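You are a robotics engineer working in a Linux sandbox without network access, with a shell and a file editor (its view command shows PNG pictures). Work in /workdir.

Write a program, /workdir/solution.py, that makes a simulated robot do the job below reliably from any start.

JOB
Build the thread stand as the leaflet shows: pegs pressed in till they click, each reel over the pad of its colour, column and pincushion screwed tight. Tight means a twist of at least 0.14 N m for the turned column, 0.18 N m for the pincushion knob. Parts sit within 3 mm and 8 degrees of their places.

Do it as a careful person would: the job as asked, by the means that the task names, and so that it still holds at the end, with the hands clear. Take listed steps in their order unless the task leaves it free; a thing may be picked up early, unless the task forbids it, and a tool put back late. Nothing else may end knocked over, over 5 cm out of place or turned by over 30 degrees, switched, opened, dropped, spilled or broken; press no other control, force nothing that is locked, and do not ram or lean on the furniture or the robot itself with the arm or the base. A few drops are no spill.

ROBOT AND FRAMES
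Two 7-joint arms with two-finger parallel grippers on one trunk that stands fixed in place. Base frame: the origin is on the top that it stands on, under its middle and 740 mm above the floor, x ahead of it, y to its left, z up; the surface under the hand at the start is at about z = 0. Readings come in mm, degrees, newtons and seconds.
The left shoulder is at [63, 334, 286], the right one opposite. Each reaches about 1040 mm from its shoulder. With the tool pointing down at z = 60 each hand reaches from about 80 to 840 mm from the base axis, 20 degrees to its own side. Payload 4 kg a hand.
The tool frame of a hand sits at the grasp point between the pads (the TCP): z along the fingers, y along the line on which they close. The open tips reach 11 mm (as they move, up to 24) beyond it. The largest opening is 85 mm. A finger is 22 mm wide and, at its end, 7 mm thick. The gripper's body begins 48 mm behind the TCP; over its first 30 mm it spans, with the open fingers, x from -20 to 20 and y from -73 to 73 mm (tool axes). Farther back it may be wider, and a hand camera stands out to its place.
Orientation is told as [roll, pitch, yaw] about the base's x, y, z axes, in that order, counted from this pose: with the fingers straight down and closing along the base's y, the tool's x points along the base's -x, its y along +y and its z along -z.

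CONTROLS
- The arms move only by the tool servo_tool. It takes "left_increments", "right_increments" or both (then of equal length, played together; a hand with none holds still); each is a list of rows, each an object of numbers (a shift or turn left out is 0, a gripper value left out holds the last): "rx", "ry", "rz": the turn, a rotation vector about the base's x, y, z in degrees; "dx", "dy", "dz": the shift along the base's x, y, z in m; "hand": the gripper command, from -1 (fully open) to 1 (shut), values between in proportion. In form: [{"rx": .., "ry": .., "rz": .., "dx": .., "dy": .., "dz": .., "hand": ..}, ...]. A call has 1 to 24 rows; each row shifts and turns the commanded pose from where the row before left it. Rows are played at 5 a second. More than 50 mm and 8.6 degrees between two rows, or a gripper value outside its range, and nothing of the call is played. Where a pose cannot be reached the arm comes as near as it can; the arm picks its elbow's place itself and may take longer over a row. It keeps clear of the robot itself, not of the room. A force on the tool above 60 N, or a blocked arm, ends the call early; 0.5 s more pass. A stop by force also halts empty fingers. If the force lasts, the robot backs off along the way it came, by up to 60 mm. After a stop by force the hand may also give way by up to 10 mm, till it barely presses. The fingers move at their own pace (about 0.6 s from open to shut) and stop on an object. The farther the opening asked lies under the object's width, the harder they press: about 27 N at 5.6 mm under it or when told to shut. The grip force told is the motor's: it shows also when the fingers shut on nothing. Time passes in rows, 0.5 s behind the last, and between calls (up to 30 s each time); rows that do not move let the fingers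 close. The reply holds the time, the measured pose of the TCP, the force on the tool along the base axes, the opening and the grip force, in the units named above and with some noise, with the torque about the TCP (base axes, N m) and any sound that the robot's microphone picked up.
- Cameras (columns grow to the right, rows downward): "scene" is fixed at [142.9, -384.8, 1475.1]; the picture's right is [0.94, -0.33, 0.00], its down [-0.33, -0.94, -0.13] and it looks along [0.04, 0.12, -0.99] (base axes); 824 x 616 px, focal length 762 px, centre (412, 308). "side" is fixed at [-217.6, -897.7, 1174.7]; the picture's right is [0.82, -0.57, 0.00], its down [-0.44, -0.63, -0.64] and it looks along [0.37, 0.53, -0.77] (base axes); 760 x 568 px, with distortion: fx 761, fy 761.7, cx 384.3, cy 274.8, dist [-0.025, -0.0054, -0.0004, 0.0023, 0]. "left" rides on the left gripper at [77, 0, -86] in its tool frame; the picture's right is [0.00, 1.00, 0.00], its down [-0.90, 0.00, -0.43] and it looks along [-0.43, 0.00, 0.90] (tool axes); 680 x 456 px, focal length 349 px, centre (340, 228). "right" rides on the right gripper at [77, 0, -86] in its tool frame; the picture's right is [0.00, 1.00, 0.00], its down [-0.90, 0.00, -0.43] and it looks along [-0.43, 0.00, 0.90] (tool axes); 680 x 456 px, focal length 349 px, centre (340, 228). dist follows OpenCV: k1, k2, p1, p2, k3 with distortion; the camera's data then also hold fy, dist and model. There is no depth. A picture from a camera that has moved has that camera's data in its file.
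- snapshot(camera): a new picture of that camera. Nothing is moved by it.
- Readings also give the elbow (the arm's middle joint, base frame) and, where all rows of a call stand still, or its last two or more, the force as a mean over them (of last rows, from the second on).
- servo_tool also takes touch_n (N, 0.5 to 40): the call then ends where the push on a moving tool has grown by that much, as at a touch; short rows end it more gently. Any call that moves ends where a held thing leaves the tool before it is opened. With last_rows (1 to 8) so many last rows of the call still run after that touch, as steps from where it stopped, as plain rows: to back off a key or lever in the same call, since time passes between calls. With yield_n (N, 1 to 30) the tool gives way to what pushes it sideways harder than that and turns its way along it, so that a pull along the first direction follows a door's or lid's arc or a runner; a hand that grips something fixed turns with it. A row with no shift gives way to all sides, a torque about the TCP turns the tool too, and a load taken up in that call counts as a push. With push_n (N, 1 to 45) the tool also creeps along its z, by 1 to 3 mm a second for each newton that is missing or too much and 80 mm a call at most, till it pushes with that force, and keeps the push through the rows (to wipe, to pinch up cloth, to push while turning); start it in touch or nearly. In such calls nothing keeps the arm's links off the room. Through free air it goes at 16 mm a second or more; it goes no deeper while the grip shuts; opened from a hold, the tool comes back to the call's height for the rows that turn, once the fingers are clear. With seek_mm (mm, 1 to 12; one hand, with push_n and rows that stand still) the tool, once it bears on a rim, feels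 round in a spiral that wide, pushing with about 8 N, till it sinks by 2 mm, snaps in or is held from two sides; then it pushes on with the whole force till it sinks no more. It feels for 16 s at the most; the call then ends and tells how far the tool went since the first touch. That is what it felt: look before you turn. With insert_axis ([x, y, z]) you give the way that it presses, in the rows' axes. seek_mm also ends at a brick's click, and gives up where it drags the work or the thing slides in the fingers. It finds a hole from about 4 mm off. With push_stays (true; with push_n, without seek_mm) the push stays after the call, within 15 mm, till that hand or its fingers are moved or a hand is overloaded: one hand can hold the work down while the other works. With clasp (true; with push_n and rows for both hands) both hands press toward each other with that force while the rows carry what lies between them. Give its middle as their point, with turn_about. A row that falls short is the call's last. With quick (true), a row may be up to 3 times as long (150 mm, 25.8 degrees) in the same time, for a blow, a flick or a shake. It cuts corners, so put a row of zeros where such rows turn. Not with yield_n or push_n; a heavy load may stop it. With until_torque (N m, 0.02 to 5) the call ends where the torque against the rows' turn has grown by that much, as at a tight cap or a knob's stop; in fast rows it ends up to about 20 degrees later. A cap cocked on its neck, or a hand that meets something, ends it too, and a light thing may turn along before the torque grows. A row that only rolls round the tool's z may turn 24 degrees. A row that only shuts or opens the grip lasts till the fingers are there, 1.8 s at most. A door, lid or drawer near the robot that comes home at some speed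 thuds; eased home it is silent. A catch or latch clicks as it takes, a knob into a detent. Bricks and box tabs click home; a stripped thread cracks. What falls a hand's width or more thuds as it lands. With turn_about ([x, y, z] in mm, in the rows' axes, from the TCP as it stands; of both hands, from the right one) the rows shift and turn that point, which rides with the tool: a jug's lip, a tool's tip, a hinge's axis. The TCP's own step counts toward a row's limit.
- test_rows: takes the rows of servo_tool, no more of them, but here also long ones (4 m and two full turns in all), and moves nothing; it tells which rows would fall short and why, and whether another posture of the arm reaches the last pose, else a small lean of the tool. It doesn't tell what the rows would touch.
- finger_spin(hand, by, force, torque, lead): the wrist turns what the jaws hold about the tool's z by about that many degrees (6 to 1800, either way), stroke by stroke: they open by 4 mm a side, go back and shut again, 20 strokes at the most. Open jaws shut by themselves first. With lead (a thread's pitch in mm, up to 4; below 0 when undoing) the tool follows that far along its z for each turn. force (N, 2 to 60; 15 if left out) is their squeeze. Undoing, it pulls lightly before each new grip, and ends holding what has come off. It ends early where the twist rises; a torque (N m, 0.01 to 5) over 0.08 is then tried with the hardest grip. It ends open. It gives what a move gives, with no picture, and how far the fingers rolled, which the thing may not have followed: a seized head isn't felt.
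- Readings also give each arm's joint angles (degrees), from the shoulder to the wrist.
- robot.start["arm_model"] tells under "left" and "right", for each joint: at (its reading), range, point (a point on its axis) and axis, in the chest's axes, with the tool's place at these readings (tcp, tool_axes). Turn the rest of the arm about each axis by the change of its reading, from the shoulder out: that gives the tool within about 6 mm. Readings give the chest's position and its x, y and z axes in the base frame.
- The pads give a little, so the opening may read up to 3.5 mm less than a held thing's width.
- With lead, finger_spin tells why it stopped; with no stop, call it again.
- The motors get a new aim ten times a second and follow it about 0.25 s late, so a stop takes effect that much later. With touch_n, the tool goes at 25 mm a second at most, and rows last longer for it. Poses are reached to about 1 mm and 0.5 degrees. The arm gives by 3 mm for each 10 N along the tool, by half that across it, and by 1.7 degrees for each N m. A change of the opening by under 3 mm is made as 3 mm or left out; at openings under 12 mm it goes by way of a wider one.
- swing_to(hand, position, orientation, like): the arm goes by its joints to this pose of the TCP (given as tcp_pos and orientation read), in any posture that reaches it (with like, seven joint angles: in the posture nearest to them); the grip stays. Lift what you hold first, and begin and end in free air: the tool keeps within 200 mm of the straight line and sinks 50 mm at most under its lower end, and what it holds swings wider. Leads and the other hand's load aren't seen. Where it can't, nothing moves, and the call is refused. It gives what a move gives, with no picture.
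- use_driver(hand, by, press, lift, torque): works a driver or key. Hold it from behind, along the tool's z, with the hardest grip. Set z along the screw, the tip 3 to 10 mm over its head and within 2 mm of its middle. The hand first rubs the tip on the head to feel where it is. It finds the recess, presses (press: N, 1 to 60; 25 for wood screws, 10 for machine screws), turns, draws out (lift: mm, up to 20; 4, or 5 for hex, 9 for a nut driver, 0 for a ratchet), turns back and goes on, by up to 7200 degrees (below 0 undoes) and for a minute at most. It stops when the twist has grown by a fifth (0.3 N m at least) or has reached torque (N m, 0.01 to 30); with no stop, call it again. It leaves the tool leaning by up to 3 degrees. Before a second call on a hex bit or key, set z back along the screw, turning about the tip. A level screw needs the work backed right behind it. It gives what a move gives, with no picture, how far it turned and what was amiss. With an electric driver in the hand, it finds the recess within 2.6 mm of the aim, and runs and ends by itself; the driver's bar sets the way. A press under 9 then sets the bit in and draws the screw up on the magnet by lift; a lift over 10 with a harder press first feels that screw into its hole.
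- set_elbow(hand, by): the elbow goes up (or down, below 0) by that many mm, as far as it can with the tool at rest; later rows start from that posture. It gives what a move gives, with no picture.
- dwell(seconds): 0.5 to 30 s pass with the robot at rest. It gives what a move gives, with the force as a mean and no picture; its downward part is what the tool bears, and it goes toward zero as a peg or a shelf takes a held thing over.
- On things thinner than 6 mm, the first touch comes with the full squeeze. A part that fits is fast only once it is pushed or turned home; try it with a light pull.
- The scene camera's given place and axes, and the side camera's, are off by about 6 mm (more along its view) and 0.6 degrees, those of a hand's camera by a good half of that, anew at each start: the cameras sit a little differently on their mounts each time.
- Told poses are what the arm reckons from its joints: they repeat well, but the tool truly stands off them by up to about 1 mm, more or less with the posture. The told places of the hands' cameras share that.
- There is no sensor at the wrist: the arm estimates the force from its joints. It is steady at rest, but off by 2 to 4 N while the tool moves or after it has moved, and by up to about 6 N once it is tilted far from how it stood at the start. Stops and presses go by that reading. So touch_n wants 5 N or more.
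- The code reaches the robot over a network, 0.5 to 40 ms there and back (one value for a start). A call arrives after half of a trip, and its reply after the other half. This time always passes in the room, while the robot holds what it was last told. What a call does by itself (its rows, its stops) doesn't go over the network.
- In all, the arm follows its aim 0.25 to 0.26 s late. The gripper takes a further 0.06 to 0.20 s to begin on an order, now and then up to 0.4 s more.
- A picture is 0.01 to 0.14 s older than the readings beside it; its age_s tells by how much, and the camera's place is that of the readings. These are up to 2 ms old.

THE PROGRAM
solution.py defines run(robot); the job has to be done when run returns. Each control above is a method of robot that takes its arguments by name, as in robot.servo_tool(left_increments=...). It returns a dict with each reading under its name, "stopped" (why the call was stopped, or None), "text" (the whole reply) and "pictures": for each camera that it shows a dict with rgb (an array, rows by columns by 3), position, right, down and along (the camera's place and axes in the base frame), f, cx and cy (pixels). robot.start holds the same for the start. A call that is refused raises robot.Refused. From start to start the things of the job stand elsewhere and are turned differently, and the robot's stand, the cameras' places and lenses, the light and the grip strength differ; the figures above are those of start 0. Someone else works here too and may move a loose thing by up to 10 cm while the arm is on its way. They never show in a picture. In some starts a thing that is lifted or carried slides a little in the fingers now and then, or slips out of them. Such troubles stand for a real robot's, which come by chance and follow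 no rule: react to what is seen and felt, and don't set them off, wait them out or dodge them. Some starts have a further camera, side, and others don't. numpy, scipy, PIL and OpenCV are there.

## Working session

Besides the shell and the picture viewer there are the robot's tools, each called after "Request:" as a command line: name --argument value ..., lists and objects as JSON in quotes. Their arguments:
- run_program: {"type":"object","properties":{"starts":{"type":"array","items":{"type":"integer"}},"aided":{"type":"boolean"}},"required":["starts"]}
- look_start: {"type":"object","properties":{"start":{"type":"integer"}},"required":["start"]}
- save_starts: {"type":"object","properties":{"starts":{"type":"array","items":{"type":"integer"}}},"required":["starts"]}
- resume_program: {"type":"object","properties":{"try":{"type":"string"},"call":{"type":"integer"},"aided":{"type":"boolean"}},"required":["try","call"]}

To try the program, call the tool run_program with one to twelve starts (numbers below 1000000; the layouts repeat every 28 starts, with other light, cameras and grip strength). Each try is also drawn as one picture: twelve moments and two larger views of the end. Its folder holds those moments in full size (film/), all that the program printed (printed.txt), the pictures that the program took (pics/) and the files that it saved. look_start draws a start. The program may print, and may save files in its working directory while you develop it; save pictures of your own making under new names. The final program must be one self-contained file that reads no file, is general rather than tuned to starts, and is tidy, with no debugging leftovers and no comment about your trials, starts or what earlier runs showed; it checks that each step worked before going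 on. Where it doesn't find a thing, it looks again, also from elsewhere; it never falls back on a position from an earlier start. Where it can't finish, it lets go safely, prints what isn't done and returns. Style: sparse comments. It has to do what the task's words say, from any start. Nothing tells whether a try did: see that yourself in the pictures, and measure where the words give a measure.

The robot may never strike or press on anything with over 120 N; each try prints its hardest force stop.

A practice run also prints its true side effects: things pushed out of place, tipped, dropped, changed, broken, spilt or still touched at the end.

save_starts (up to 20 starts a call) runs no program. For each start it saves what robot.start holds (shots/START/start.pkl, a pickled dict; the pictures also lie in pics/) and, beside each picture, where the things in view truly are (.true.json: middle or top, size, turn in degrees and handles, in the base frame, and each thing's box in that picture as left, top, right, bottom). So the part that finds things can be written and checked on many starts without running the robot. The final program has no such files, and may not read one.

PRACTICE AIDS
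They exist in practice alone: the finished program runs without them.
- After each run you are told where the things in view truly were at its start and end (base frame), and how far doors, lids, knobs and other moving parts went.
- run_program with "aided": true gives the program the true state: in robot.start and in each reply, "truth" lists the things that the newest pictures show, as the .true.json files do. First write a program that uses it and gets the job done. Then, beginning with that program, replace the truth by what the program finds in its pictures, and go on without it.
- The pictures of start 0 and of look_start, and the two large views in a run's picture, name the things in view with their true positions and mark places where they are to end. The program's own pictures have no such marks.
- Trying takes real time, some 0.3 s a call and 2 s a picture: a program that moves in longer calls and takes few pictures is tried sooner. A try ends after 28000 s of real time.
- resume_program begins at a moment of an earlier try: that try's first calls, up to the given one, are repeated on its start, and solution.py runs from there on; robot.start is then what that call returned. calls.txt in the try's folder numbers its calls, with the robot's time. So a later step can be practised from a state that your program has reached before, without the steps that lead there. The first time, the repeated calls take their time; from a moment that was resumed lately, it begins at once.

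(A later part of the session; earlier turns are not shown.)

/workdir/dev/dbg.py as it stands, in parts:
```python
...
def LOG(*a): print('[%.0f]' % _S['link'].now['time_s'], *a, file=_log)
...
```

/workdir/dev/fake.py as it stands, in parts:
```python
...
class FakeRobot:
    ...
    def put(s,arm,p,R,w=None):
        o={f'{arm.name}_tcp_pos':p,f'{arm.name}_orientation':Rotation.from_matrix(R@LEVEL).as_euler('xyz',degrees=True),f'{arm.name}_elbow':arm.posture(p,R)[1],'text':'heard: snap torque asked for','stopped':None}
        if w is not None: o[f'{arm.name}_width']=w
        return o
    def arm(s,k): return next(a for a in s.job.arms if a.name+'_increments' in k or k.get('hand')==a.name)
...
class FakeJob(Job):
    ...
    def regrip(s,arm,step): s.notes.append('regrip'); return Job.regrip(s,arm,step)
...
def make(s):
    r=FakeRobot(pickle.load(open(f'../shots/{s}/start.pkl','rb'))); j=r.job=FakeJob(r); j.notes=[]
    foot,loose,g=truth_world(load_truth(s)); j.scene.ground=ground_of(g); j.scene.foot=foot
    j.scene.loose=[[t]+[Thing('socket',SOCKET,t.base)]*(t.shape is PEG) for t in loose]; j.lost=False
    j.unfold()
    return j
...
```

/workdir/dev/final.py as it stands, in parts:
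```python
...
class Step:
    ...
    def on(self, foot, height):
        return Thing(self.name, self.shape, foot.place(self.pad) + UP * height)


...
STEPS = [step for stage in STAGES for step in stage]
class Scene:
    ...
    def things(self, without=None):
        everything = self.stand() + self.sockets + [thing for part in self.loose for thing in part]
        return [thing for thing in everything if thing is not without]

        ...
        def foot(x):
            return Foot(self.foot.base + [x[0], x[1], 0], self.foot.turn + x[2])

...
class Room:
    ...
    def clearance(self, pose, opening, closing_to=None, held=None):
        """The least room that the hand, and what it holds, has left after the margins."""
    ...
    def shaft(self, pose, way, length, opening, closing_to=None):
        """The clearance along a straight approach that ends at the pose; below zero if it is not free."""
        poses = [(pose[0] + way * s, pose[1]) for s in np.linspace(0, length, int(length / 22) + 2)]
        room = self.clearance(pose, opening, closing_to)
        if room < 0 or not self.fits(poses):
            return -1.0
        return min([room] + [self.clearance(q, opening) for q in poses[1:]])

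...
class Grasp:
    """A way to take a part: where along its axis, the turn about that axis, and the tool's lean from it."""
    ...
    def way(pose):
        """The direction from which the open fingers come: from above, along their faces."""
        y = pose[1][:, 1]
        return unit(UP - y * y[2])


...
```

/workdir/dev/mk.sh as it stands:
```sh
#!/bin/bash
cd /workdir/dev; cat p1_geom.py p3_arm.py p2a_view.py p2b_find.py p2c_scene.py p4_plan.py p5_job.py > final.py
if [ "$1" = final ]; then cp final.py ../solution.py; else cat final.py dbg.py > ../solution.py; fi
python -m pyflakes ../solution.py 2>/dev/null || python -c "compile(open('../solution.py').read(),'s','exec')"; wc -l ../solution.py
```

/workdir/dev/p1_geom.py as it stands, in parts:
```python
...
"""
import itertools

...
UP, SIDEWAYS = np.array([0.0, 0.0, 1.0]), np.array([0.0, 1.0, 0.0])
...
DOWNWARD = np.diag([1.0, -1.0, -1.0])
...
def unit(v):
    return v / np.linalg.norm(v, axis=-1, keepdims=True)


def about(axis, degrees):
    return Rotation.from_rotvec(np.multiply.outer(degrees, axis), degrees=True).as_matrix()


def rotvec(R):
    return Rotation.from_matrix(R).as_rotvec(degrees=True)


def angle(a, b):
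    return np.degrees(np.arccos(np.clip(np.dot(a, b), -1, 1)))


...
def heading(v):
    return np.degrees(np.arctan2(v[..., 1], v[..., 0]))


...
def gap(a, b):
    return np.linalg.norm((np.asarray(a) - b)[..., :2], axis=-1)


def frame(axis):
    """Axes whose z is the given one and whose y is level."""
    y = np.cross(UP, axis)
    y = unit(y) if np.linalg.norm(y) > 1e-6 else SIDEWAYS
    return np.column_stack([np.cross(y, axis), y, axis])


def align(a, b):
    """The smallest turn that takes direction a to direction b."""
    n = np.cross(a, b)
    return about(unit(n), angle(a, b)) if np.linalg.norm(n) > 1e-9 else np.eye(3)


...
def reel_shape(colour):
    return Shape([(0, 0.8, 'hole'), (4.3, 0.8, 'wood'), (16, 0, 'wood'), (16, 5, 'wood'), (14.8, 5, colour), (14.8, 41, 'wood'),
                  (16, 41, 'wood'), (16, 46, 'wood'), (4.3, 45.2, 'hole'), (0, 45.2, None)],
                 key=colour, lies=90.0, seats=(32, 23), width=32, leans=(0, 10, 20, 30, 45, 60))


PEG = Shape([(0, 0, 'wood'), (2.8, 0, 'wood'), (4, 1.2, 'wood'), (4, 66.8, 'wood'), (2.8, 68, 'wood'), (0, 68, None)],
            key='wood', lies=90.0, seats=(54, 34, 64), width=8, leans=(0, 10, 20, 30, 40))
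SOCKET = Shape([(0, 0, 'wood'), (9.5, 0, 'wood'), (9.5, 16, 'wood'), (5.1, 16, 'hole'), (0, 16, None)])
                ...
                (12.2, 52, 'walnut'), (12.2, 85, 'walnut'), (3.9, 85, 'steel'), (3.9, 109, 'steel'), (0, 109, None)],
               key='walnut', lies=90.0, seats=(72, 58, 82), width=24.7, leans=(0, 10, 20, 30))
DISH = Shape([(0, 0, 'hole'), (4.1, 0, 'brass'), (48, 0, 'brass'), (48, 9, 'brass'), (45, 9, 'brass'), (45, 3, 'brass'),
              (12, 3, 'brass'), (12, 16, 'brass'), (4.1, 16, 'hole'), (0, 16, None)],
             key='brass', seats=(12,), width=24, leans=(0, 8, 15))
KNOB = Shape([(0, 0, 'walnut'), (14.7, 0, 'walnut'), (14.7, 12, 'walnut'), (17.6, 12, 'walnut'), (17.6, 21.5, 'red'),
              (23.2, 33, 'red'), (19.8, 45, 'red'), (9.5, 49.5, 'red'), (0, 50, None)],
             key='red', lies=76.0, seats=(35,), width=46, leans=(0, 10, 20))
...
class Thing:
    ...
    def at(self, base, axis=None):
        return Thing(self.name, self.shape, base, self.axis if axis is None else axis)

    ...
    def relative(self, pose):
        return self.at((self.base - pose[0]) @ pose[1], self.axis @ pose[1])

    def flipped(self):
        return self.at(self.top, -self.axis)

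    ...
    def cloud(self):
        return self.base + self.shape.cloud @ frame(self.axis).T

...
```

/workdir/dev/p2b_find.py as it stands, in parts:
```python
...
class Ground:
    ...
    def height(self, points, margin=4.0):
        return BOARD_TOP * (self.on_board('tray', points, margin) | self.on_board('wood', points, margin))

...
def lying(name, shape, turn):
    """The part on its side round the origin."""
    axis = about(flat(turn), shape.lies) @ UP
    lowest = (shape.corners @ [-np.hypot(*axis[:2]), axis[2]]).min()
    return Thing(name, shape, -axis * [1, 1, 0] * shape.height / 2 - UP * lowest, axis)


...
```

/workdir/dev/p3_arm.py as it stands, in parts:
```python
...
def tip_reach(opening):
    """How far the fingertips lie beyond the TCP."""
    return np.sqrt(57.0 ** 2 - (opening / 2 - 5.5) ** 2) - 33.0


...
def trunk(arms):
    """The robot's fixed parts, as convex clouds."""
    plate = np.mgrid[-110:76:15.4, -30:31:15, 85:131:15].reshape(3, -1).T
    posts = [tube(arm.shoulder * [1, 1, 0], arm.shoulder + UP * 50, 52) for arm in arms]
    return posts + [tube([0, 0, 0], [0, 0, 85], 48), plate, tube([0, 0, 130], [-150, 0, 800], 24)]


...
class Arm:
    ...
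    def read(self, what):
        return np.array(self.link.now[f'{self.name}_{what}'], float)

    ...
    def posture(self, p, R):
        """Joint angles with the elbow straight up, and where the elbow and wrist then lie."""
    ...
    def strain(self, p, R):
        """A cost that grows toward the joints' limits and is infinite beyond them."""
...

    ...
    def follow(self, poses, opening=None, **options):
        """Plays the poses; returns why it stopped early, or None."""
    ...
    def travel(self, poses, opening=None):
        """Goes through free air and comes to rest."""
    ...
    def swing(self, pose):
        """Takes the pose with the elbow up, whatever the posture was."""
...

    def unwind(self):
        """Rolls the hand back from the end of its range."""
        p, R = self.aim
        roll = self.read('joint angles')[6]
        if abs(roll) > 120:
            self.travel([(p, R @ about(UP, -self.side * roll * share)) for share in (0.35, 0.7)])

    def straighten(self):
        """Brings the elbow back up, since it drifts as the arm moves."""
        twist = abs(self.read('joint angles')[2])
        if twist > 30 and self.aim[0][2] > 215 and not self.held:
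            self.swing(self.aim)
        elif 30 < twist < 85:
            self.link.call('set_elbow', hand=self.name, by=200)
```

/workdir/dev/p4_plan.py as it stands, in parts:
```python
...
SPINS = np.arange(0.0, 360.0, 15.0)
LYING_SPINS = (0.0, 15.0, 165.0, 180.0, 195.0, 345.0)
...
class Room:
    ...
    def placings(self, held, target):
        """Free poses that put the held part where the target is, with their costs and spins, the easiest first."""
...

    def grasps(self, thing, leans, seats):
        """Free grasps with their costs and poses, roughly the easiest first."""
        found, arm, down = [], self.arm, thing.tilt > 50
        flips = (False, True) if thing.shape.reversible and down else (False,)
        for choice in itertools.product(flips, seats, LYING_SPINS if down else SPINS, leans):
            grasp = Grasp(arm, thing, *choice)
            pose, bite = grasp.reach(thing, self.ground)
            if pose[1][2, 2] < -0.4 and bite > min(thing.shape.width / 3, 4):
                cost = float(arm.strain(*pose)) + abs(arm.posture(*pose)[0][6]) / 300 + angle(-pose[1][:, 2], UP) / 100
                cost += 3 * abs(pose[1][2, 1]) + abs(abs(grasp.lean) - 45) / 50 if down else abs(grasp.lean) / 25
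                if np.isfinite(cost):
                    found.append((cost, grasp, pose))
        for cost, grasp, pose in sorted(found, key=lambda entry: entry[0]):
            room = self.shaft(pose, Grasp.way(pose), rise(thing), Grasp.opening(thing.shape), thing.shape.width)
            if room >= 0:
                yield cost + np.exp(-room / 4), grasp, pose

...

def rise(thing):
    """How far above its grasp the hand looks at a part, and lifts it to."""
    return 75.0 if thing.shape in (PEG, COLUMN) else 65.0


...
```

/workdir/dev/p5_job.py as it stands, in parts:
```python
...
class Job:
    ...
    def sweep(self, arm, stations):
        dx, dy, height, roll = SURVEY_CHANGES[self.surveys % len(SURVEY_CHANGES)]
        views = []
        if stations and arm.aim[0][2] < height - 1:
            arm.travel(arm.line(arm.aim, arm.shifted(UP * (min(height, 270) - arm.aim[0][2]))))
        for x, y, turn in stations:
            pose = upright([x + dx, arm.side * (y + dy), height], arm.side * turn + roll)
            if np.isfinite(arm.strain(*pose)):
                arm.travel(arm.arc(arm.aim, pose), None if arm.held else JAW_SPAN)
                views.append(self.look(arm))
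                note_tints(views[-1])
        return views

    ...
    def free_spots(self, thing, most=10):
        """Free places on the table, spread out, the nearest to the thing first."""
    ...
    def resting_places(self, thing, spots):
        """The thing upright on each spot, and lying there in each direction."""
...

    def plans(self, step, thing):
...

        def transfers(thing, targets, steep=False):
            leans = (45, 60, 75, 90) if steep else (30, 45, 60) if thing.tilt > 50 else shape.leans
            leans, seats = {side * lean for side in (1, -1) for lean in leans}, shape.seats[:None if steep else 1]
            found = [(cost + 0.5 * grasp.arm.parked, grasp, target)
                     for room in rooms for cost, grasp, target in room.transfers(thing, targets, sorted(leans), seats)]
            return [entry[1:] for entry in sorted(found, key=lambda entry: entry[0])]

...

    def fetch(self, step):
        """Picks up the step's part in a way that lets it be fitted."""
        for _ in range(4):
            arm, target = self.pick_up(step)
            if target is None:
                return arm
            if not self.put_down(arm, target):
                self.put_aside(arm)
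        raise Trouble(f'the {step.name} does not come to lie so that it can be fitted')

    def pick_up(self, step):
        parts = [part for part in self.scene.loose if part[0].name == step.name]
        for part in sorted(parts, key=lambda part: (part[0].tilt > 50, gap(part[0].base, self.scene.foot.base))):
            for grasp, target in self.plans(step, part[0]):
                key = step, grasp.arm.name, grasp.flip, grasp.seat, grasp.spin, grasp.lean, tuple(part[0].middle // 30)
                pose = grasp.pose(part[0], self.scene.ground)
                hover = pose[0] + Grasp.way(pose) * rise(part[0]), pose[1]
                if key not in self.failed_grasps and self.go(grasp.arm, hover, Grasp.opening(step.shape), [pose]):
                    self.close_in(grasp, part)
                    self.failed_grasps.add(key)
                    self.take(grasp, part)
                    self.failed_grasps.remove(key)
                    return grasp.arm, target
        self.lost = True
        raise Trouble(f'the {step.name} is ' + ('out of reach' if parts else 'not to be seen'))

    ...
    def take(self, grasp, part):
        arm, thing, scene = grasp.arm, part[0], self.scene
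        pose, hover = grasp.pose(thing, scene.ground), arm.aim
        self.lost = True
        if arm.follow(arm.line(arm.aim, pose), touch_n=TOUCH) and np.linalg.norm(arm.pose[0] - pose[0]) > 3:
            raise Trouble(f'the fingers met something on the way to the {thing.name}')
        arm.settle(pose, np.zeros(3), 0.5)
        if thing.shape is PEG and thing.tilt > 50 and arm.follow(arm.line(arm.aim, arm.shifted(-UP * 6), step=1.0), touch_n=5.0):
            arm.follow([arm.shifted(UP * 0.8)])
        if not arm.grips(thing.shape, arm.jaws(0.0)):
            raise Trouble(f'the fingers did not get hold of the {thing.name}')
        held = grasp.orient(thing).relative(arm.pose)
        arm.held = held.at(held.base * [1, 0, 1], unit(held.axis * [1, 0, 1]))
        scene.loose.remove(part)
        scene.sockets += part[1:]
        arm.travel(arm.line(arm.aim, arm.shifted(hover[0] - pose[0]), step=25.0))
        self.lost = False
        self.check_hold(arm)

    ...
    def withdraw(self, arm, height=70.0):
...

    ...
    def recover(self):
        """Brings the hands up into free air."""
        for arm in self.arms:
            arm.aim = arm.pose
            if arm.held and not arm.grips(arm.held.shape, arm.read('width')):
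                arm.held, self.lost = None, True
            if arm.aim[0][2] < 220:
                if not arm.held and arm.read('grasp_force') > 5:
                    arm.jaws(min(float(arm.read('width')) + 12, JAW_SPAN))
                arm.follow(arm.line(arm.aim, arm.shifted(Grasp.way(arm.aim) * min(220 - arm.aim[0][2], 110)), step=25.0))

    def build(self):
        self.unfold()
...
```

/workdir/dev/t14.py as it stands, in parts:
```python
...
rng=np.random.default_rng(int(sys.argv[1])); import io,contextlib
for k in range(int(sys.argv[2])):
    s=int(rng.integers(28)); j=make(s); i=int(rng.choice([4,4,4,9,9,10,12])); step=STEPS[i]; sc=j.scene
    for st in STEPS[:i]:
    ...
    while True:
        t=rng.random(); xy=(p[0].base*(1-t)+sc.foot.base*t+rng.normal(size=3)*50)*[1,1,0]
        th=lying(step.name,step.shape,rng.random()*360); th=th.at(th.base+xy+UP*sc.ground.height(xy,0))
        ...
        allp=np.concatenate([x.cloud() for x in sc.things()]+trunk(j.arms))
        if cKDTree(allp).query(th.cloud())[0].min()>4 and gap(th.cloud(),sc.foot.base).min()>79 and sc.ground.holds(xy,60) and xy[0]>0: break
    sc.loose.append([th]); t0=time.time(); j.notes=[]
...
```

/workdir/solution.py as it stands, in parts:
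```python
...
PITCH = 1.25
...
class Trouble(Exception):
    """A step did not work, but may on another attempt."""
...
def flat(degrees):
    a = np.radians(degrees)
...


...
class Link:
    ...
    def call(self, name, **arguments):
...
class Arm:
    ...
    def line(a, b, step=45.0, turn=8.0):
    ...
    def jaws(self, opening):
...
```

```bash
cd /workdir/dev; python - <<'E'
def sub(f,a,b):
    s=open(f).read(); assert s.count(a)==1,(f,a,s.count(a)); open(f,'w').write(s.replace(a,b))
sub('p3_arm.py','''            self.travel([(p, R @ about(UP, -self.side * roll * share)) for share in (0.35, 0.7)])''','''            self.follow([(p, R @ about(UP, -self.side * roll * share)) for share in (0.35, 0.7, 0.7)])''')
sub('p3_arm.py','''        twist = abs(self.read('joint angles')[2])
        if twist > 30 and self.aim[0][2] > 215 and not self.held:
            self.swing(self.aim)
        elif 30 < twist < 85:''','''        drift = abs(self.read('joint angles') - self.posture(*self.aim)[0]).max()
        if drift > 30 and self.aim[0][2] > 215 and not self.held:
            self.swing(self.aim)
        elif 30 < drift < 85:''')
sub('p5_job.py','''min(220 - arm.aim[0][2], 110)), step=25.0))
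''','''min(220 - arm.aim[0][2], 110)), step=25.0))
            arm.unwind()
''')
sub('p5_job.py','''            if np.isfinite(arm.strain(*pose)):
                arm.travel(arm.arc''','''            if np.isfinite(arm.strain(*pose)):
                arm.straighten()
                arm.travel(arm.arc''')
sub('fake.py',"f'{arm.name}_elbow':arm.posture(p,R)[1],","f'{arm.name}_elbow':arm.posture(p,R)[1],f'{arm.name}_joint angles':arm.posture(p,R)[0],")
s=open('t14.py').read()
s=s.replace("t=rng.random(); xy=(p[0].base*(1-t)+sc.foot.base*t+rng.normal(size=3)*50)*[1,1,0]","t=rng.random()*(rng.random()<.2); xy=(p[0].base*(1-t)+sc.foot.base*t+rng.normal(size=3)*40)*[1,1,0]").replace("[4,4,4,9,9,10,12]","[0,2,4,4,6,9,10,10,12]").replace("min()>4 and","min()>2.5 and")
open('t14.py','w').write(s)
E
(timeout 560 python t14.py 1 40 > f1.out 2>&1 &  timeout 560 python t14.py 2 40 > f2.out 2>&1; wait); cat f1.out f2.out | cut -c1-170
```

```text
13 yellow reel [167. 150.] r [209, 491] near 77 yel*:l-45 ok 0s
2 peg [ 196. -237.] r [582, 164] near 15  FAIL the peg is out of reach 0s
27 peg [ 221. -165.] r [520, 230] near 12 peg*:l75 RELAY peg*:l-60 ok 1s
11 peg [ 188. -313.] r [655, 128] near 8  FAIL the peg is out of reach 0s
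13 peg [ 181. -322.] r [663, 120] near 12  FAIL the peg is out of reach 0s
23 column [218.  50.] r [321, 411] near 25 col*:r75 RELAY col*:r60 regrip ok 6s
12 knob [ 403. -400.] r [806, 349] near 147 kno*:r45 STAND kno:r0 ok 3s
21 column [ 335. -320.] r [705, 275] near 45 col*:r-60 regrip ok 0s
15 peg [ 240. -315.] r [669, 180] near 3 peg*:r60 ok 0s
4 peg [ 195. -347.] r [690, 136] near 5  FAIL the peg is out of reach 0s
25 peg [ 183. -316.] r [657, 123] near 5  FAIL the peg is out of reach 0s
2 column [ 291. -255.] r [628, 242] near 36 col*:r-60 regrip ok 0s
26 peg [ 258. -403.] r [759, 211] near 10  FAIL the peg is out of reach 0s
20 peg [ 340. -295.] r [684, 282] near 11 peg*:l75 RELAY peg*:l60 ok 1s
20 white reel [195.   5.] r [352, 360] near 113 whi*:r-45 ok 0s
4 white reel [306. 326.] r [245, 700] near 169 whi*:r-60 ok 0s
22 peg [ 245. -406.] r [758, 200] near 4 peg*:r60 RELAY peg*:l-30 ok 3s
9 column [ 279. -259.] r [628, 229] near 24 col*:l-60 regrip ok 0s
27 knob [ 420. -267.] r [696, 365] near 125 kno*:r-75 RELAY kno*:l-30 STAND kno:l0 ok 7s
4 peg [ 121. -179.] r [512, 162] near 21 peg*:l90 RELAY peg*:l-60 ok 1s
13 column [ 424. -358.] r [778, 365] near 36  FAIL the column is out of reach 3s
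19 white reel [211. 287.] r [156, 635] near 80 whi*:r-30 ok 0s
21 peg [ 242. -352.] r [705, 183] near 4  FAIL the peg is out of reach 0s
9 peg [ 197. -224.] r [571, 172] near 6 peg*:l-60 RELAY peg*:l-60 ok 1s
11 peg [ 172. -310.] r [649, 114] near 7  FAIL the peg is out of reach 0s
3 peg [172.  -5.] r [352, 344] near 17 peg*:l90 RELAY peg*:r-60 ok 1s
27 peg [ 172. -300.] r [639, 116] near 25  FAIL the peg is out of reach 0s
7 yellow reel [ 31. 173.] r [159, 503] near 83 yel*:r-60 ok 2s
16 peg [177.  68.] r [287, 414] near 25 peg*:r-60 ok 0s
26 yellow reel [220.  61.] r [313, 422] near 73 yel*:r-45 ok 0s
0 knob [ 380. -306.] r [712, 320] near 60 kno*:l-45 STAND kno:l0 ok 4s
16 peg [206. -34.] r [392, 329] near 13 peg*:l-60 ok 0s
19 knob [ 321. -288.] r [670, 264] near 61 kno*:l45 STAND kno:r0 ok 4s
15 knob [ 334. -336.] r [720, 274] near 73 kno*:l60 STAND kno:r0 ok 3s
19 peg [ 260. -259.] r [621, 211] near 19  FAIL the peg is out of reach 0s
13 peg [ 211. -290.] r [638, 156] near 12 NOROUTE-go-pick_up NOROUTE-go-pick_up NOROUTE-go-pick_up NOROUTE-go-pick_up NOROUTE-go-pic ok 1s
1 white reel [102. 504.] r [179, 835] near 105 whi*:r-45 ok 1s
10 column [255. 105.] r [298, 476] near 34 col*:r-60 regrip ok 0s
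8 column [ 302. -349.] r [720, 242] near 27 col*:l-60 regrip ok 0s
25 peg [ 164. -370.] r [707, 111] near 21 peg*:r60 RELAY peg*:r60 ok 1s
23 peg [221. -43.] r [406, 329] near 10 peg*:l75 RELAY peg*:l-45 ok 3s
5 white reel [198. 108.] r [261, 459] near 134 whi*:r-45 ok 0s
10 peg [ 141. -170.] r [507, 179] near 13 peg*:l-90 RELAY peg*:l-60 ok 1s
15 column [ 343. -201.] r [601, 310] near 27 col*:l-60 regrip ok 0s
16 yellow reel [187. 501.] r [213, 840] near 33 yel*:l-45 ok 0s
17 peg [ 320. -419.] r [792, 274] near 7  FAIL the peg is out of reach 0s
27 peg [ 175. -315.] r [655, 115] near 30  FAIL the peg is out of reach 0s
2 peg [ 261. -234.] r [598, 222] near 22 peg*:r60 ok 0s
17 column [ 275. -173.] r [546, 265] near 9  FAIL the column is out of reach 3s
7 white reel [370. -84.] r [517, 396] near 7  FAIL the white reel is out of reach 5s
23 peg [96.  6.] r [325, 338] near 43  FAIL the peg is out of reach 0s
22 white reel [194. 205.] r [183, 551] near 105 whi*:r-60 ok 0s
16 column [258.   5.] r [381, 388] near 33 col*:r-60 regrip ok 0s
3 knob [288. -81.] r [469, 338] near 28 kno*:r-45 STAND kno:r-10 regrip ok 4s
14 white reel [138.  13.] r [326, 351] near 65 whi*:l60 ok 0s
2 column [ 327. -221.] r [612, 288] near 16 col*:l90 RELAY col*:l60 regrip ok 4s
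4 yellow reel [166. 267.] r [123, 606] near 47 yel*:r-45 ok 0s
23 column [280.   9.] r [389, 403] near 41 col*:l-60 regrip ok 0s
16 peg [100.  40.] r [292, 372] near 35  FAIL the peg is out of reach 0s
26 column [ 315. -319.] r [697, 255] near 14 col*:l-60 regrip ok 0s
22 knob [ 321. -357.] r [734, 262] near 64 kno*:r45 STAND kno:r0 ok 3s
9 peg [ 195. -481.] r [822, 202] near 47 peg*:r60 ok 0s
27 peg [ 154. -393.] r [729, 113] near 30 peg*:r60 ok 0s
3 column [332. -40.] r [459, 397] near 9 col*:r-90 RELAY col*:l60 regrip ok 4s
21 peg [ 255. -297.] r [657, 198] near 16 peg*:r-60 ok 0s
27 peg [ 179. -506.] r [844, 212] near 47 peg*:r75 RELAY peg*:r60 ok 1s
16 yellow reel [169. 511.] r [210, 847] near 51 yel*:l-45 ok 0s
7 knob [ 324. -362.] r [740, 265] near 113 kno*:r-45 STAND kno:r-10 regrip ok 3s
21 peg [ 231. -314.] r [665, 171] near 5  FAIL the peg is out of reach 0s
13 peg [ 182. -374.] r [714, 129] near 14  FAIL the peg is out of reach 0s
23 white reel [191. 515.] r [227, 855] near 153 whi*:l-60 ok 0s
16 yellow reel [173. 580.] r [274, 917] near 107 yel*:l-45 ok 0s
1 column [265.  32.] r [361, 416] near 29 col*:l-60 regrip ok 0s
22 knob [ 359. -406.] r [794, 308] near 101 kno*:l-45 STAND kno:l0 ok 4s
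4 peg [ 200. -146.] r [496, 231] near 16 peg*:l75 RELAY peg*:l-60 ok 1s
26 column [ 422. -353.] r [773, 362] near 64 col*:l-60 regrip ok 0s
13 peg [ 278. -284.] r [652, 223] near 18 peg*:l60 RELAY peg*:l60 ok 1s
10 column [258.   2.] r [383, 386] near 4 col*:l-60 RELAY col*:l-60 regrip ok 3s
7 white reel [178. 322.] r [118, 662] near 44 whi*:l60 STAND whi:r0 ok 5s
1 knob [309.  26.] r [393, 434] near 65 kno*:r-75 RELAY kno*:l-45 STAND kno:l-10 regrip ok 7s
```

```bash
cd /workdir/dev; cat > t19.py <<'E'
src=open('fake.py').read().split("if __name__")[0]; exec(src)
from scipy.spatial import cKDTree
rng=np.random.default_rng(int(sys.argv[1]))
def feasible(rooms,th,G,seats,leans,skews,spins,endwise=False,op=21):
    for room in rooms:
      for flip in (1,-1):
        for seat,lean,skew,spin in itertools.product(seats,leans,skews,spins):
            ax=th.axis*flip; h=heading(ax)+skew+90*endwise
            R=about(UP,h)@about(np.array([1.,0,0]),spin)@about(SIDEWAYS,lean)@DOWNWARD
            w=68 if endwise else 8; o=w+13 if endwise else op+abs(skew)*.4; tip=tip_reach(w)
            p=th.middle+ax*seat-R[:,2]*(tip-12)
            tips=p+np.array([[x,s*y,tip] for x in(-11,11) for s in(-1,1) for y in(w/2,o/2+8)])@R.T
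            back=max((G.height(tips)+1-tips[:,2]).max()/-R[2,2],0)
            bite=(12-back)*np.cos(np.radians(lean))+11*abs(np.sin(np.radians(lean)))
            if endwise: bite=12-back
            if bite<2.6*(not endwise)-2*endwise: continue
            pose=p-R[:,2]*back,R
            if np.isfinite(room.arm.strain(*pose)) and room.shaft(pose,Grasp.way(pose),75,o,w)>=0: return 1
    return 0
rows=[]
for k in range(int(sys.argv[2])):
    s=int(rng.integers(28)); j=make(s); i=int(rng.integers(5)); step=STEPS[i]; sc=j.scene
    for st in STEPS[:i]:
        p=min([p for p in sc.loose if p[0].name==st.name],key=lambda p:gap(p[0].base,sc.foot.base)); sc.loose.remove(p); sc.sockets+=p[1:]; sc.mounted[st]=st.home
    p=min([p for p in sc.loose if p[0].name=='peg'],key=lambda p:gap(p[0].base,sc.foot.base)); sc.loose.remove(p); sc.sockets+=p[1:]
    for q in [q for q in sc.loose if q[0].shape is PEG]: sc.loose.remove(q); sc.sockets+=q[1:]
    allp=cKDTree(np.concatenate([x.cloud() for x in sc.things()]+trunk(j.arms)))
    while True:
        xy=(p[0].base+rng.normal(size=3)*45)*[1,1,0]
        th=lying(step.name,step.shape,rng.random()*360); th=th.at(th.base+xy+UP*sc.ground.height(xy,0))
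        if allp.query(th.cloud())[0].min()>1.5 and gap(th.cloud(),sc.foot.base).min()>79 and xy[0]>0: break
    rooms=[j.room(a) for a in j.arms]; G=sc.ground; L=(0,15,-15,30,-30,45,-45,60,-60)
    r=[feasible(rooms,th,G,(0,20,30),L,(0,),(0,15,-15))]
    r+=[r[0] or feasible(rooms,th,G,(5,10,15,25,35),L,(0,),(0,15,-15))]
    r+=[r[1] or feasible(rooms,th,G,(0,10,20,30,35),L,(0,),(0,15,-15),op=15)]
    r+=[r[1] or feasible(rooms,th,G,(0,10,20,30),L,(20,-20,35,-35),(0,15,-15))]
    r+=[r[0] or feasible(rooms,th,G,(0,),(0,15,-15,30,-30,45,-45),(0,),(0,),True)]
    rows.append(r+[max(r)])
    if not r[0]: print(s,xy[:2].round(),round(heading(th.axis)),'r',[int(gap(xy,a.shoulder)) for a in j.arms],'near %.0f'%allp.query(th.cloud())[0].min(),r,flush=True)
print('base, seats, narrow, skew, endwise, any',np.mean(rows,0).round(2).tolist())
E
(timeout 560 python t19.py 1 60 > f1.out 2>&1 &  timeout 560 python t19.py 2 60 > f2.out 2>&1; wait); cat f1.out f2.out | cut -c1-170
```

```text
13 [ 218. -452.] -42 r [797, 199] near 4 [0, 0, 0, 0, 0]
10 [183.  15.] 171 r [338, 366] near 10 [0, 0, 0, 1, 0]
11 [ 120. -311.] -148 r [643, 62] near 2 [0, 0, 0, 0, 0]
24 [  93. -109.] 121 r [440, 223] near 7 [0, 0, 0, 0, 0]
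19 [ 211. -373.] -62 r [718, 156] near 2 [0, 1, 1, 1, 0]
14 [ 180. -431.] 88 r [770, 156] near 2 [0, 0, 0, 0, 0]
16 [ 149. -233.] -15 r [569, 131] near 25 [0, 0, 1, 1, 1]
6 [ 140. -426.] -176 r [760, 124] near 2 [0, 0, 0, 0, 0]
27 [ 193. -481.] 5 r [821, 201] near 35 [0, 0, 0, 1, 0]
21 [ 153. -298.] 128 r [635, 98] near 37 [0, 0, 0, 1, 1]
25 [ 245. -440.] -68 r [792, 215] near 3 [0, 1, 1, 1, 1]
7 [ 129. -278.] -42 r [612, 85] near 18 [0, 0, 0, 0, 0]
25 [ 203. -271.] 95 r [617, 154] near 8 [0, 1, 1, 1, 1]
20 [ 244. -391.] -152 r [743, 193] near 6 [0, 0, 0, 1, 1]
6 [  99. -404.] 39 r [735, 83] near 28 [0, 0, 0, 1, 0]
22 [ 122. -345.] -72 r [678, 64] near 3 [0, 0, 0, 0, 0]
0 [ 195. -431.] -30 r [772, 168] near 6 [0, 0, 0, 0, 0]
base, seats, narrow, skew, endwise, any [0.72, 0.77, 0.78, 0.87, 0.8, 0.87]
23 [151. -49.] 126 r [389, 296] near 2 [0, 1, 1, 1, 0]
13 [ 174. -549.] 131 r [886, 247] near 38 [0, 0, 1, 1, 0]
2 [ 176. -455.] 98 r [793, 171] near 39 [0, 1, 1, 1, 0]
20 [ 187. -390.] -37 r [731, 140] near 13 [0, 0, 0, 0, 0]
26 [ 194. -417.] 13 r [759, 160] near 9 [0, 0, 0, 1, 0]
5 [ 268. -350.] -107 r [710, 208] near 10 [0, 1, 1, 1, 0]
22 [ 191. -538.] -33 r [877, 245] near 13 [0, 0, 0, 1, 0]
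16 [141. -14.] 41 r [353, 325] near 7 [0, 0, 0, 0, 0]
11 [ 244. -293.] 19 r [649, 187] near 2 [0, 1, 1, 1, 0]
4 [  54. -264.] 171 r [593, 66] near 9 [0, 1, 1, 1, 0]
14 [ 132. -357.] -46 r [690, 77] near 3 [0, 0, 0, 0, 0]
9 [ 247. -418.] 170 r [770, 206] near 2 [0, 0, 1, 1, 0]
24 [69. 35.] 132 r [294, 365] near 23 [0, 0, 0, 0, 0]
18 [ 195. -304.] -86 r [648, 137] near 5 [0, 0, 0, 0, 1]
18 [ 131. -336.] -71 r [670, 70] near 10 [0, 0, 0, 0, 0]
15 [ 305. -269.] 147 r [647, 252] near 15 [0, 0, 1, 1, 1]
base, seats, narrow, skew, endwise, any [0.73, 0.82, 0.87, 0.9, 0.77, 0.92]
```

```bash
cd /workdir/dev; python - <<'E'
def sub(f,a,b):
    s=open(f).read(); assert s.count(a)==1,(f,a,s.count(a)); open(f,'w').write(s.replace(a,b))
s=open('p4_plan.py').read()
i=s.index('    def grasps(self, thing'); j=s.index('def rise(thing)')
s=s[:i]+'''    def grasps(self, thing, leans, seats, skews=(None,), most=24):
        """Free grasps with their costs and poses, roughly the easiest first."""
        found, arm, down = [], self.arm, thing.tilt > 50
        flips = (False, True) if thing.shape.reversible and down else (False,)
        leans = sorted({side * lean for side in (1, -1) for lean in leans})
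        for choice in itertools.product(flips, seats, LYING_SPINS if down else SPINS, leans, skews):
            grasp = Grasp(arm, thing, *choice)
            pose, bite = grasp.reach(thing, self.ground)
            if pose[1][2, 2] < -0.4 and bite > min(thing.shape.width / 3, 4):
                cost = float(arm.strain(*pose)) + abs(arm.posture(*pose)[0][6]) / 300 + angle(-pose[1][:, 2], UP) / 100
                cost += 3 * abs(pose[1][2, 1]) + abs(abs(grasp.lean) - 45) / 50 if down else abs(grasp.lean) / 25
                if np.isfinite(cost):
                    found.append((cost + abs(grasp.skew) / 20, grasp, pose))
        free, counts = [], collections.Counter()
        for cost, grasp, pose in sorted(found, key=lambda entry: entry[0]):
            if len(free) < most and counts[grasp.lean, grasp.seat] < 4:
                room = self.shaft(pose, Grasp.way(pose), rise(thing), grasp.gape, thing.shape.width)
                if room >= 0:
                    counts[grasp.lean, grasp.seat] += 1
                    free.append((cost + np.exp(-room / 4), grasp, pose))
        return free

    def transfers(self, grasps, thing, targets, most=8):
        """The grasps that serve a target, each with its best target and their joint cost."""
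        found, options = [], {}
        for cost, grasp, pose in grasps:
            key = grasp.lean, grasp.seat
            if key not in options:
                held = grasp.hold(thing, pose)
                options[key] = [(option, target) for target in targets for option in self.placings(held, target)[:4]]
            if options[key]:
                costs = [option[0] + np.linalg.norm(rotvec(option[2][1] @ pose[1].T)) / 300 for option, _ in options[key]]
                found.append((cost + min(costs), grasp, options[key][int(np.argmin(costs))][1]))
                if len(found) >= most:
                    break
        return found


class Grasp:
    """A way to take a part: where along its axis, the turn about that axis, and the tool's lean from it.

    With a skew the jaws open no wider than needed, stand askew to a lying part and turn it as they shut.
    """

    def __init__(self, arm, thing, flip, seat, spin, lean, skew):
        self.arm, self.flip, self.seat, self.spin, self.lean, self.skew = arm, flip, seat, spin, lean, skew or 0
        self.axes = frame(self.orient(thing).axis) @ about(UP, spin)
        self.gape = self.opening(thing.shape) if skew is None else thing.shape.width + 8 + 0.55 * abs(skew)

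    def orient(self, thing):
        return thing.flipped() if self.flip else thing

    def reach(self, thing, ground):
        """The hand's pose, kept off the ground and the dish's floor, and how far the pads then overlap the axis."""
        thing = self.orient(thing)
        shape, tip = thing.shape, tip_reach(thing.shape.width)
        R = about(UP, self.skew) @ align(self.axes[:, 2], thing.axis) @ self.axes @ about(SIDEWAYS, -self.lean) @ DOWNWARD
        p = thing.base + thing.axis * self.seat - R[:, 2] * (tip - 12)
        spread = np.linspace(shape.width / 2, self.gape / 2 + 8, 3)
        tips = p + np.array([[x, side * y, tip] for x in (-11, 11) for side in (-1, 1) for y in spread]) @ R.T
        back = max((ground.height(tips) + 1.0 - tips[:, 2]).max() / max(-R[2, 2], 0.3), 0)
        if shape is DISH:
            back = max(back, (4.5 - (tips - thing.base) @ thing.axis).max())
        lean = np.radians(abs(self.lean))
        bite = (12 - back) * np.sin(lean) + 11 * abs(np.cos(lean)) if thing.tilt > 50 else 12 - back
        return (p - R[:, 2] * back, R), bite

    def pose(self, thing, ground):
        return self.reach(thing, ground)[0]

    def hold(self, thing, pose):
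        """The part in the tool's axes, once the jaws have centred it."""
        part = self.orient(thing).relative(pose)
        axis = unit(part.axis * [1, 0, 1])
        return part.at((part.base + part.axis * self.seat) * [1, 0, 1] - axis * self.seat, axis)

    @staticmethod
    def opening(shape):
        return shape.width + (18 if shape is KNOB else 13)

    @staticmethod
    def way(pose):
        """The direction from which the open fingers come: from above, along their faces."""
        y = pose[1][:, 1]
        return unit(UP - y * y[2])


'''+s[j:]
open('p4_plan.py','w').write(s)
sub('p1_geom.py','import itertools','import collections\nimport itertools')
sub('p1_geom.py','seats=(54, 34, 64)','seats=(54, 34, 40, 47, 60, 66)')
sub('p1_geom.py','seats=(32, 23)','seats=(32, 23, 39)')
sub('p1_geom.py','seats=(72, 58, 82)','seats=(72, 58, 65, 80, 8)')
s=open('p5_job.py').read()
i=s.index('        def transfers(thing, targets, steep'); j=s.index('    def fetch(')
s=s[:i]+'''        def grasps(thing):
            return [room.grasps(thing, (30, 45, 60) if thing.tilt > 50 else shape.leans, shape.seats[:1]) for room in rooms]

        def transfers(thing, grasps, targets):
            found = [(cost + 0.5 * grasp.arm.parked, grasp, target)
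                     for room, free in zip(rooms, grasps) for cost, grasp, target in room.transfers(free, thing, targets)]
            return [entry[1:] for entry in sorted(found, key=lambda entry: entry[0])]

        def direct(thing, grasps):
            return [] if shape is KNOB and thing.tilt > 50 else transfers(thing, grasps, [step.on(self.scene.foot, step.rest)])

        usual = grasps(thing)
        yield from ((grasp, None) for grasp, _ in direct(thing, usual))
        stood, laid = self.resting_places(thing, self.free_spots(thing))
        stood = [place for place in stood if direct(place, grasps(place))]
        yield from transfers(thing, usual, stood)
        if thing.tilt > 50:
            steep = [room.grasps(thing, (30, 45, 60, 75, 90), shape.seats, (0, -18, 18, -34, 34)) for room in rooms]
            for place in laid if any(steep) else []:
                then = grasps(place)
                if direct(place, then) or transfers(place, then, stood[:3]):
                    yield from transfers(thing, steep, [place])

'''+s[j:]
open('p5_job.py','w').write(s)
sub('p5_job.py','hover, Grasp.opening(step.shape), [pose]','hover, grasp.gape, [pose]')
sub('p5_job.py','''        held = grasp.orient(thing).relative(arm.pose)
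        arm.held = held.at(held.base * [1, 0, 1], unit(held.axis * [1, 0, 1]))
''','''        arm.held = grasp.hold(thing, arm.pose)
''')
E
(timeout 560 python t14.py 1 40 > f1.out 2>&1 &  timeout 560 python t14.py 2 40 > f2.out 2>&1; wait); cat f1.out f2.out | grep -c ok;  cat f1.out f2.out | grep -E "FAIL|NOROUTE|Error|[0-9][0-9]s$" | cut -c1-170
```

```text
75
2 peg [ 196. -237.] r [582, 164] near 15  FAIL the peg is out of reach 1s
26 peg [ 258. -403.] r [759, 211] near 10  FAIL the peg is out of reach 2s
11 peg [ 172. -310.] r [649, 114] near 7  FAIL the peg is out of reach 2s
13 peg [ 211. -290.] r [638, 156] near 12 NOROUTE-go-pick_up NOROUTE-go-pick_up NOROUTE-go-pick_up NOROUTE-go-pick_up NOROUTE-go-pic ok 2s
7 white reel [370. -84.] r [517, 396] near 7  FAIL the white reel is out of reach 7s
23 peg [96.  6.] r [325, 338] near 43  FAIL the peg is out of reach 2s
```

```bash
cd /workdir/dev; cat > inject.py <<'E'

# ---- fault injection
_rng = np.random.default_rng(); _dropped = set()
_take = Job.take
def _t(self, grasp, part):
    _take(self, grasp, part)
    arm = grasp.arm; name = arm.held.name; key = name, len(self.done)
    if key in _dropped: return
    _dropped.add(key)
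    if _rng.random() < {'peg': .4, 'column': .8, 'dish': .3, 'knob': .8}.get(name, .25):
        d = flat(_rng.random() * 360); p, R = arm.aim
        pose = p + d * _rng.uniform(5, 20), about(flat(_rng.random() * 360), _rng.uniform(5, 20)) @ R
        if np.isfinite(arm.strain(*pose)) and self.room(arm).clearance(pose, 40) > 0: arm.follow(arm.line(arm.aim, pose))
        LOG('INJECT drop', name); arm.jaws(min(arm.held.shape.width + 25, 85)); arm.held = None; self.lost = True
        raise Trouble('injected')
Job.take = _t
_finish = Job.finish
def _fin(self):
    if len(self.done) == len(STEPS):
        a = self.regrip(self.arms[1], STEPS[-1]); out = []
        if _rng.random() < .6:
            a.jaws(0.0)
            for k in [2.] * 6 + [6.] * 14:
                a.follow([(a.aim[0], about(UP, k) @ a.aim[1])]); out.append(self.link.call('dwell', seconds=0.5)[a.name + '_torque'][2])
            LOG('TWIST', out, np.mean(out[1:6]) - np.mean(out[-6:])); a.jaws(65.0)
        else:
            for tq in (0.5, 0.7, 1.0): a.spin(by=60, lead=PITCH, torque=tq)
        self.withdraw(a); a.unwind()
    _finish(self)
Job.finish = _fin
E
./mk.sh; cat inject.py >> ../solution.py; timeout 500 python fake.py 0 5 12 21 | cut -c1-200
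```

```text
1766 ../solution.py
0 peg:l0 peg:l10 peg:r-20 peg:r-10 peg:r-10 red:r0 yel:r0 gre:l-10 blu:l0 whi:r0 col:r-10 regrip dis:r0 kno:r0 8s
5 peg:l0 peg:l10 peg:r-20 peg:r-10 peg:r-10 red:r0 yel:r0 gre:r0 blu:r0 whi*:r-45 col:r-10 regrip dis:r-8 kno:r0 7s
12 peg:l0 peg:l10 peg:r-20 peg:r-10 peg:r-10 red:r0 yel:r0 gre:l0 blu:l0 whi:r0 col:r-10 regrip dis:r-8 kno:r0 8s
21 peg:l0 peg:l10 peg:r-20 peg:r-10 peg:r-10 red:l0 yel:r-10 gre*:r-60 blu:r0 whi*:r-45 col:r-10 regrip dis:r0 kno:r0 6s
```

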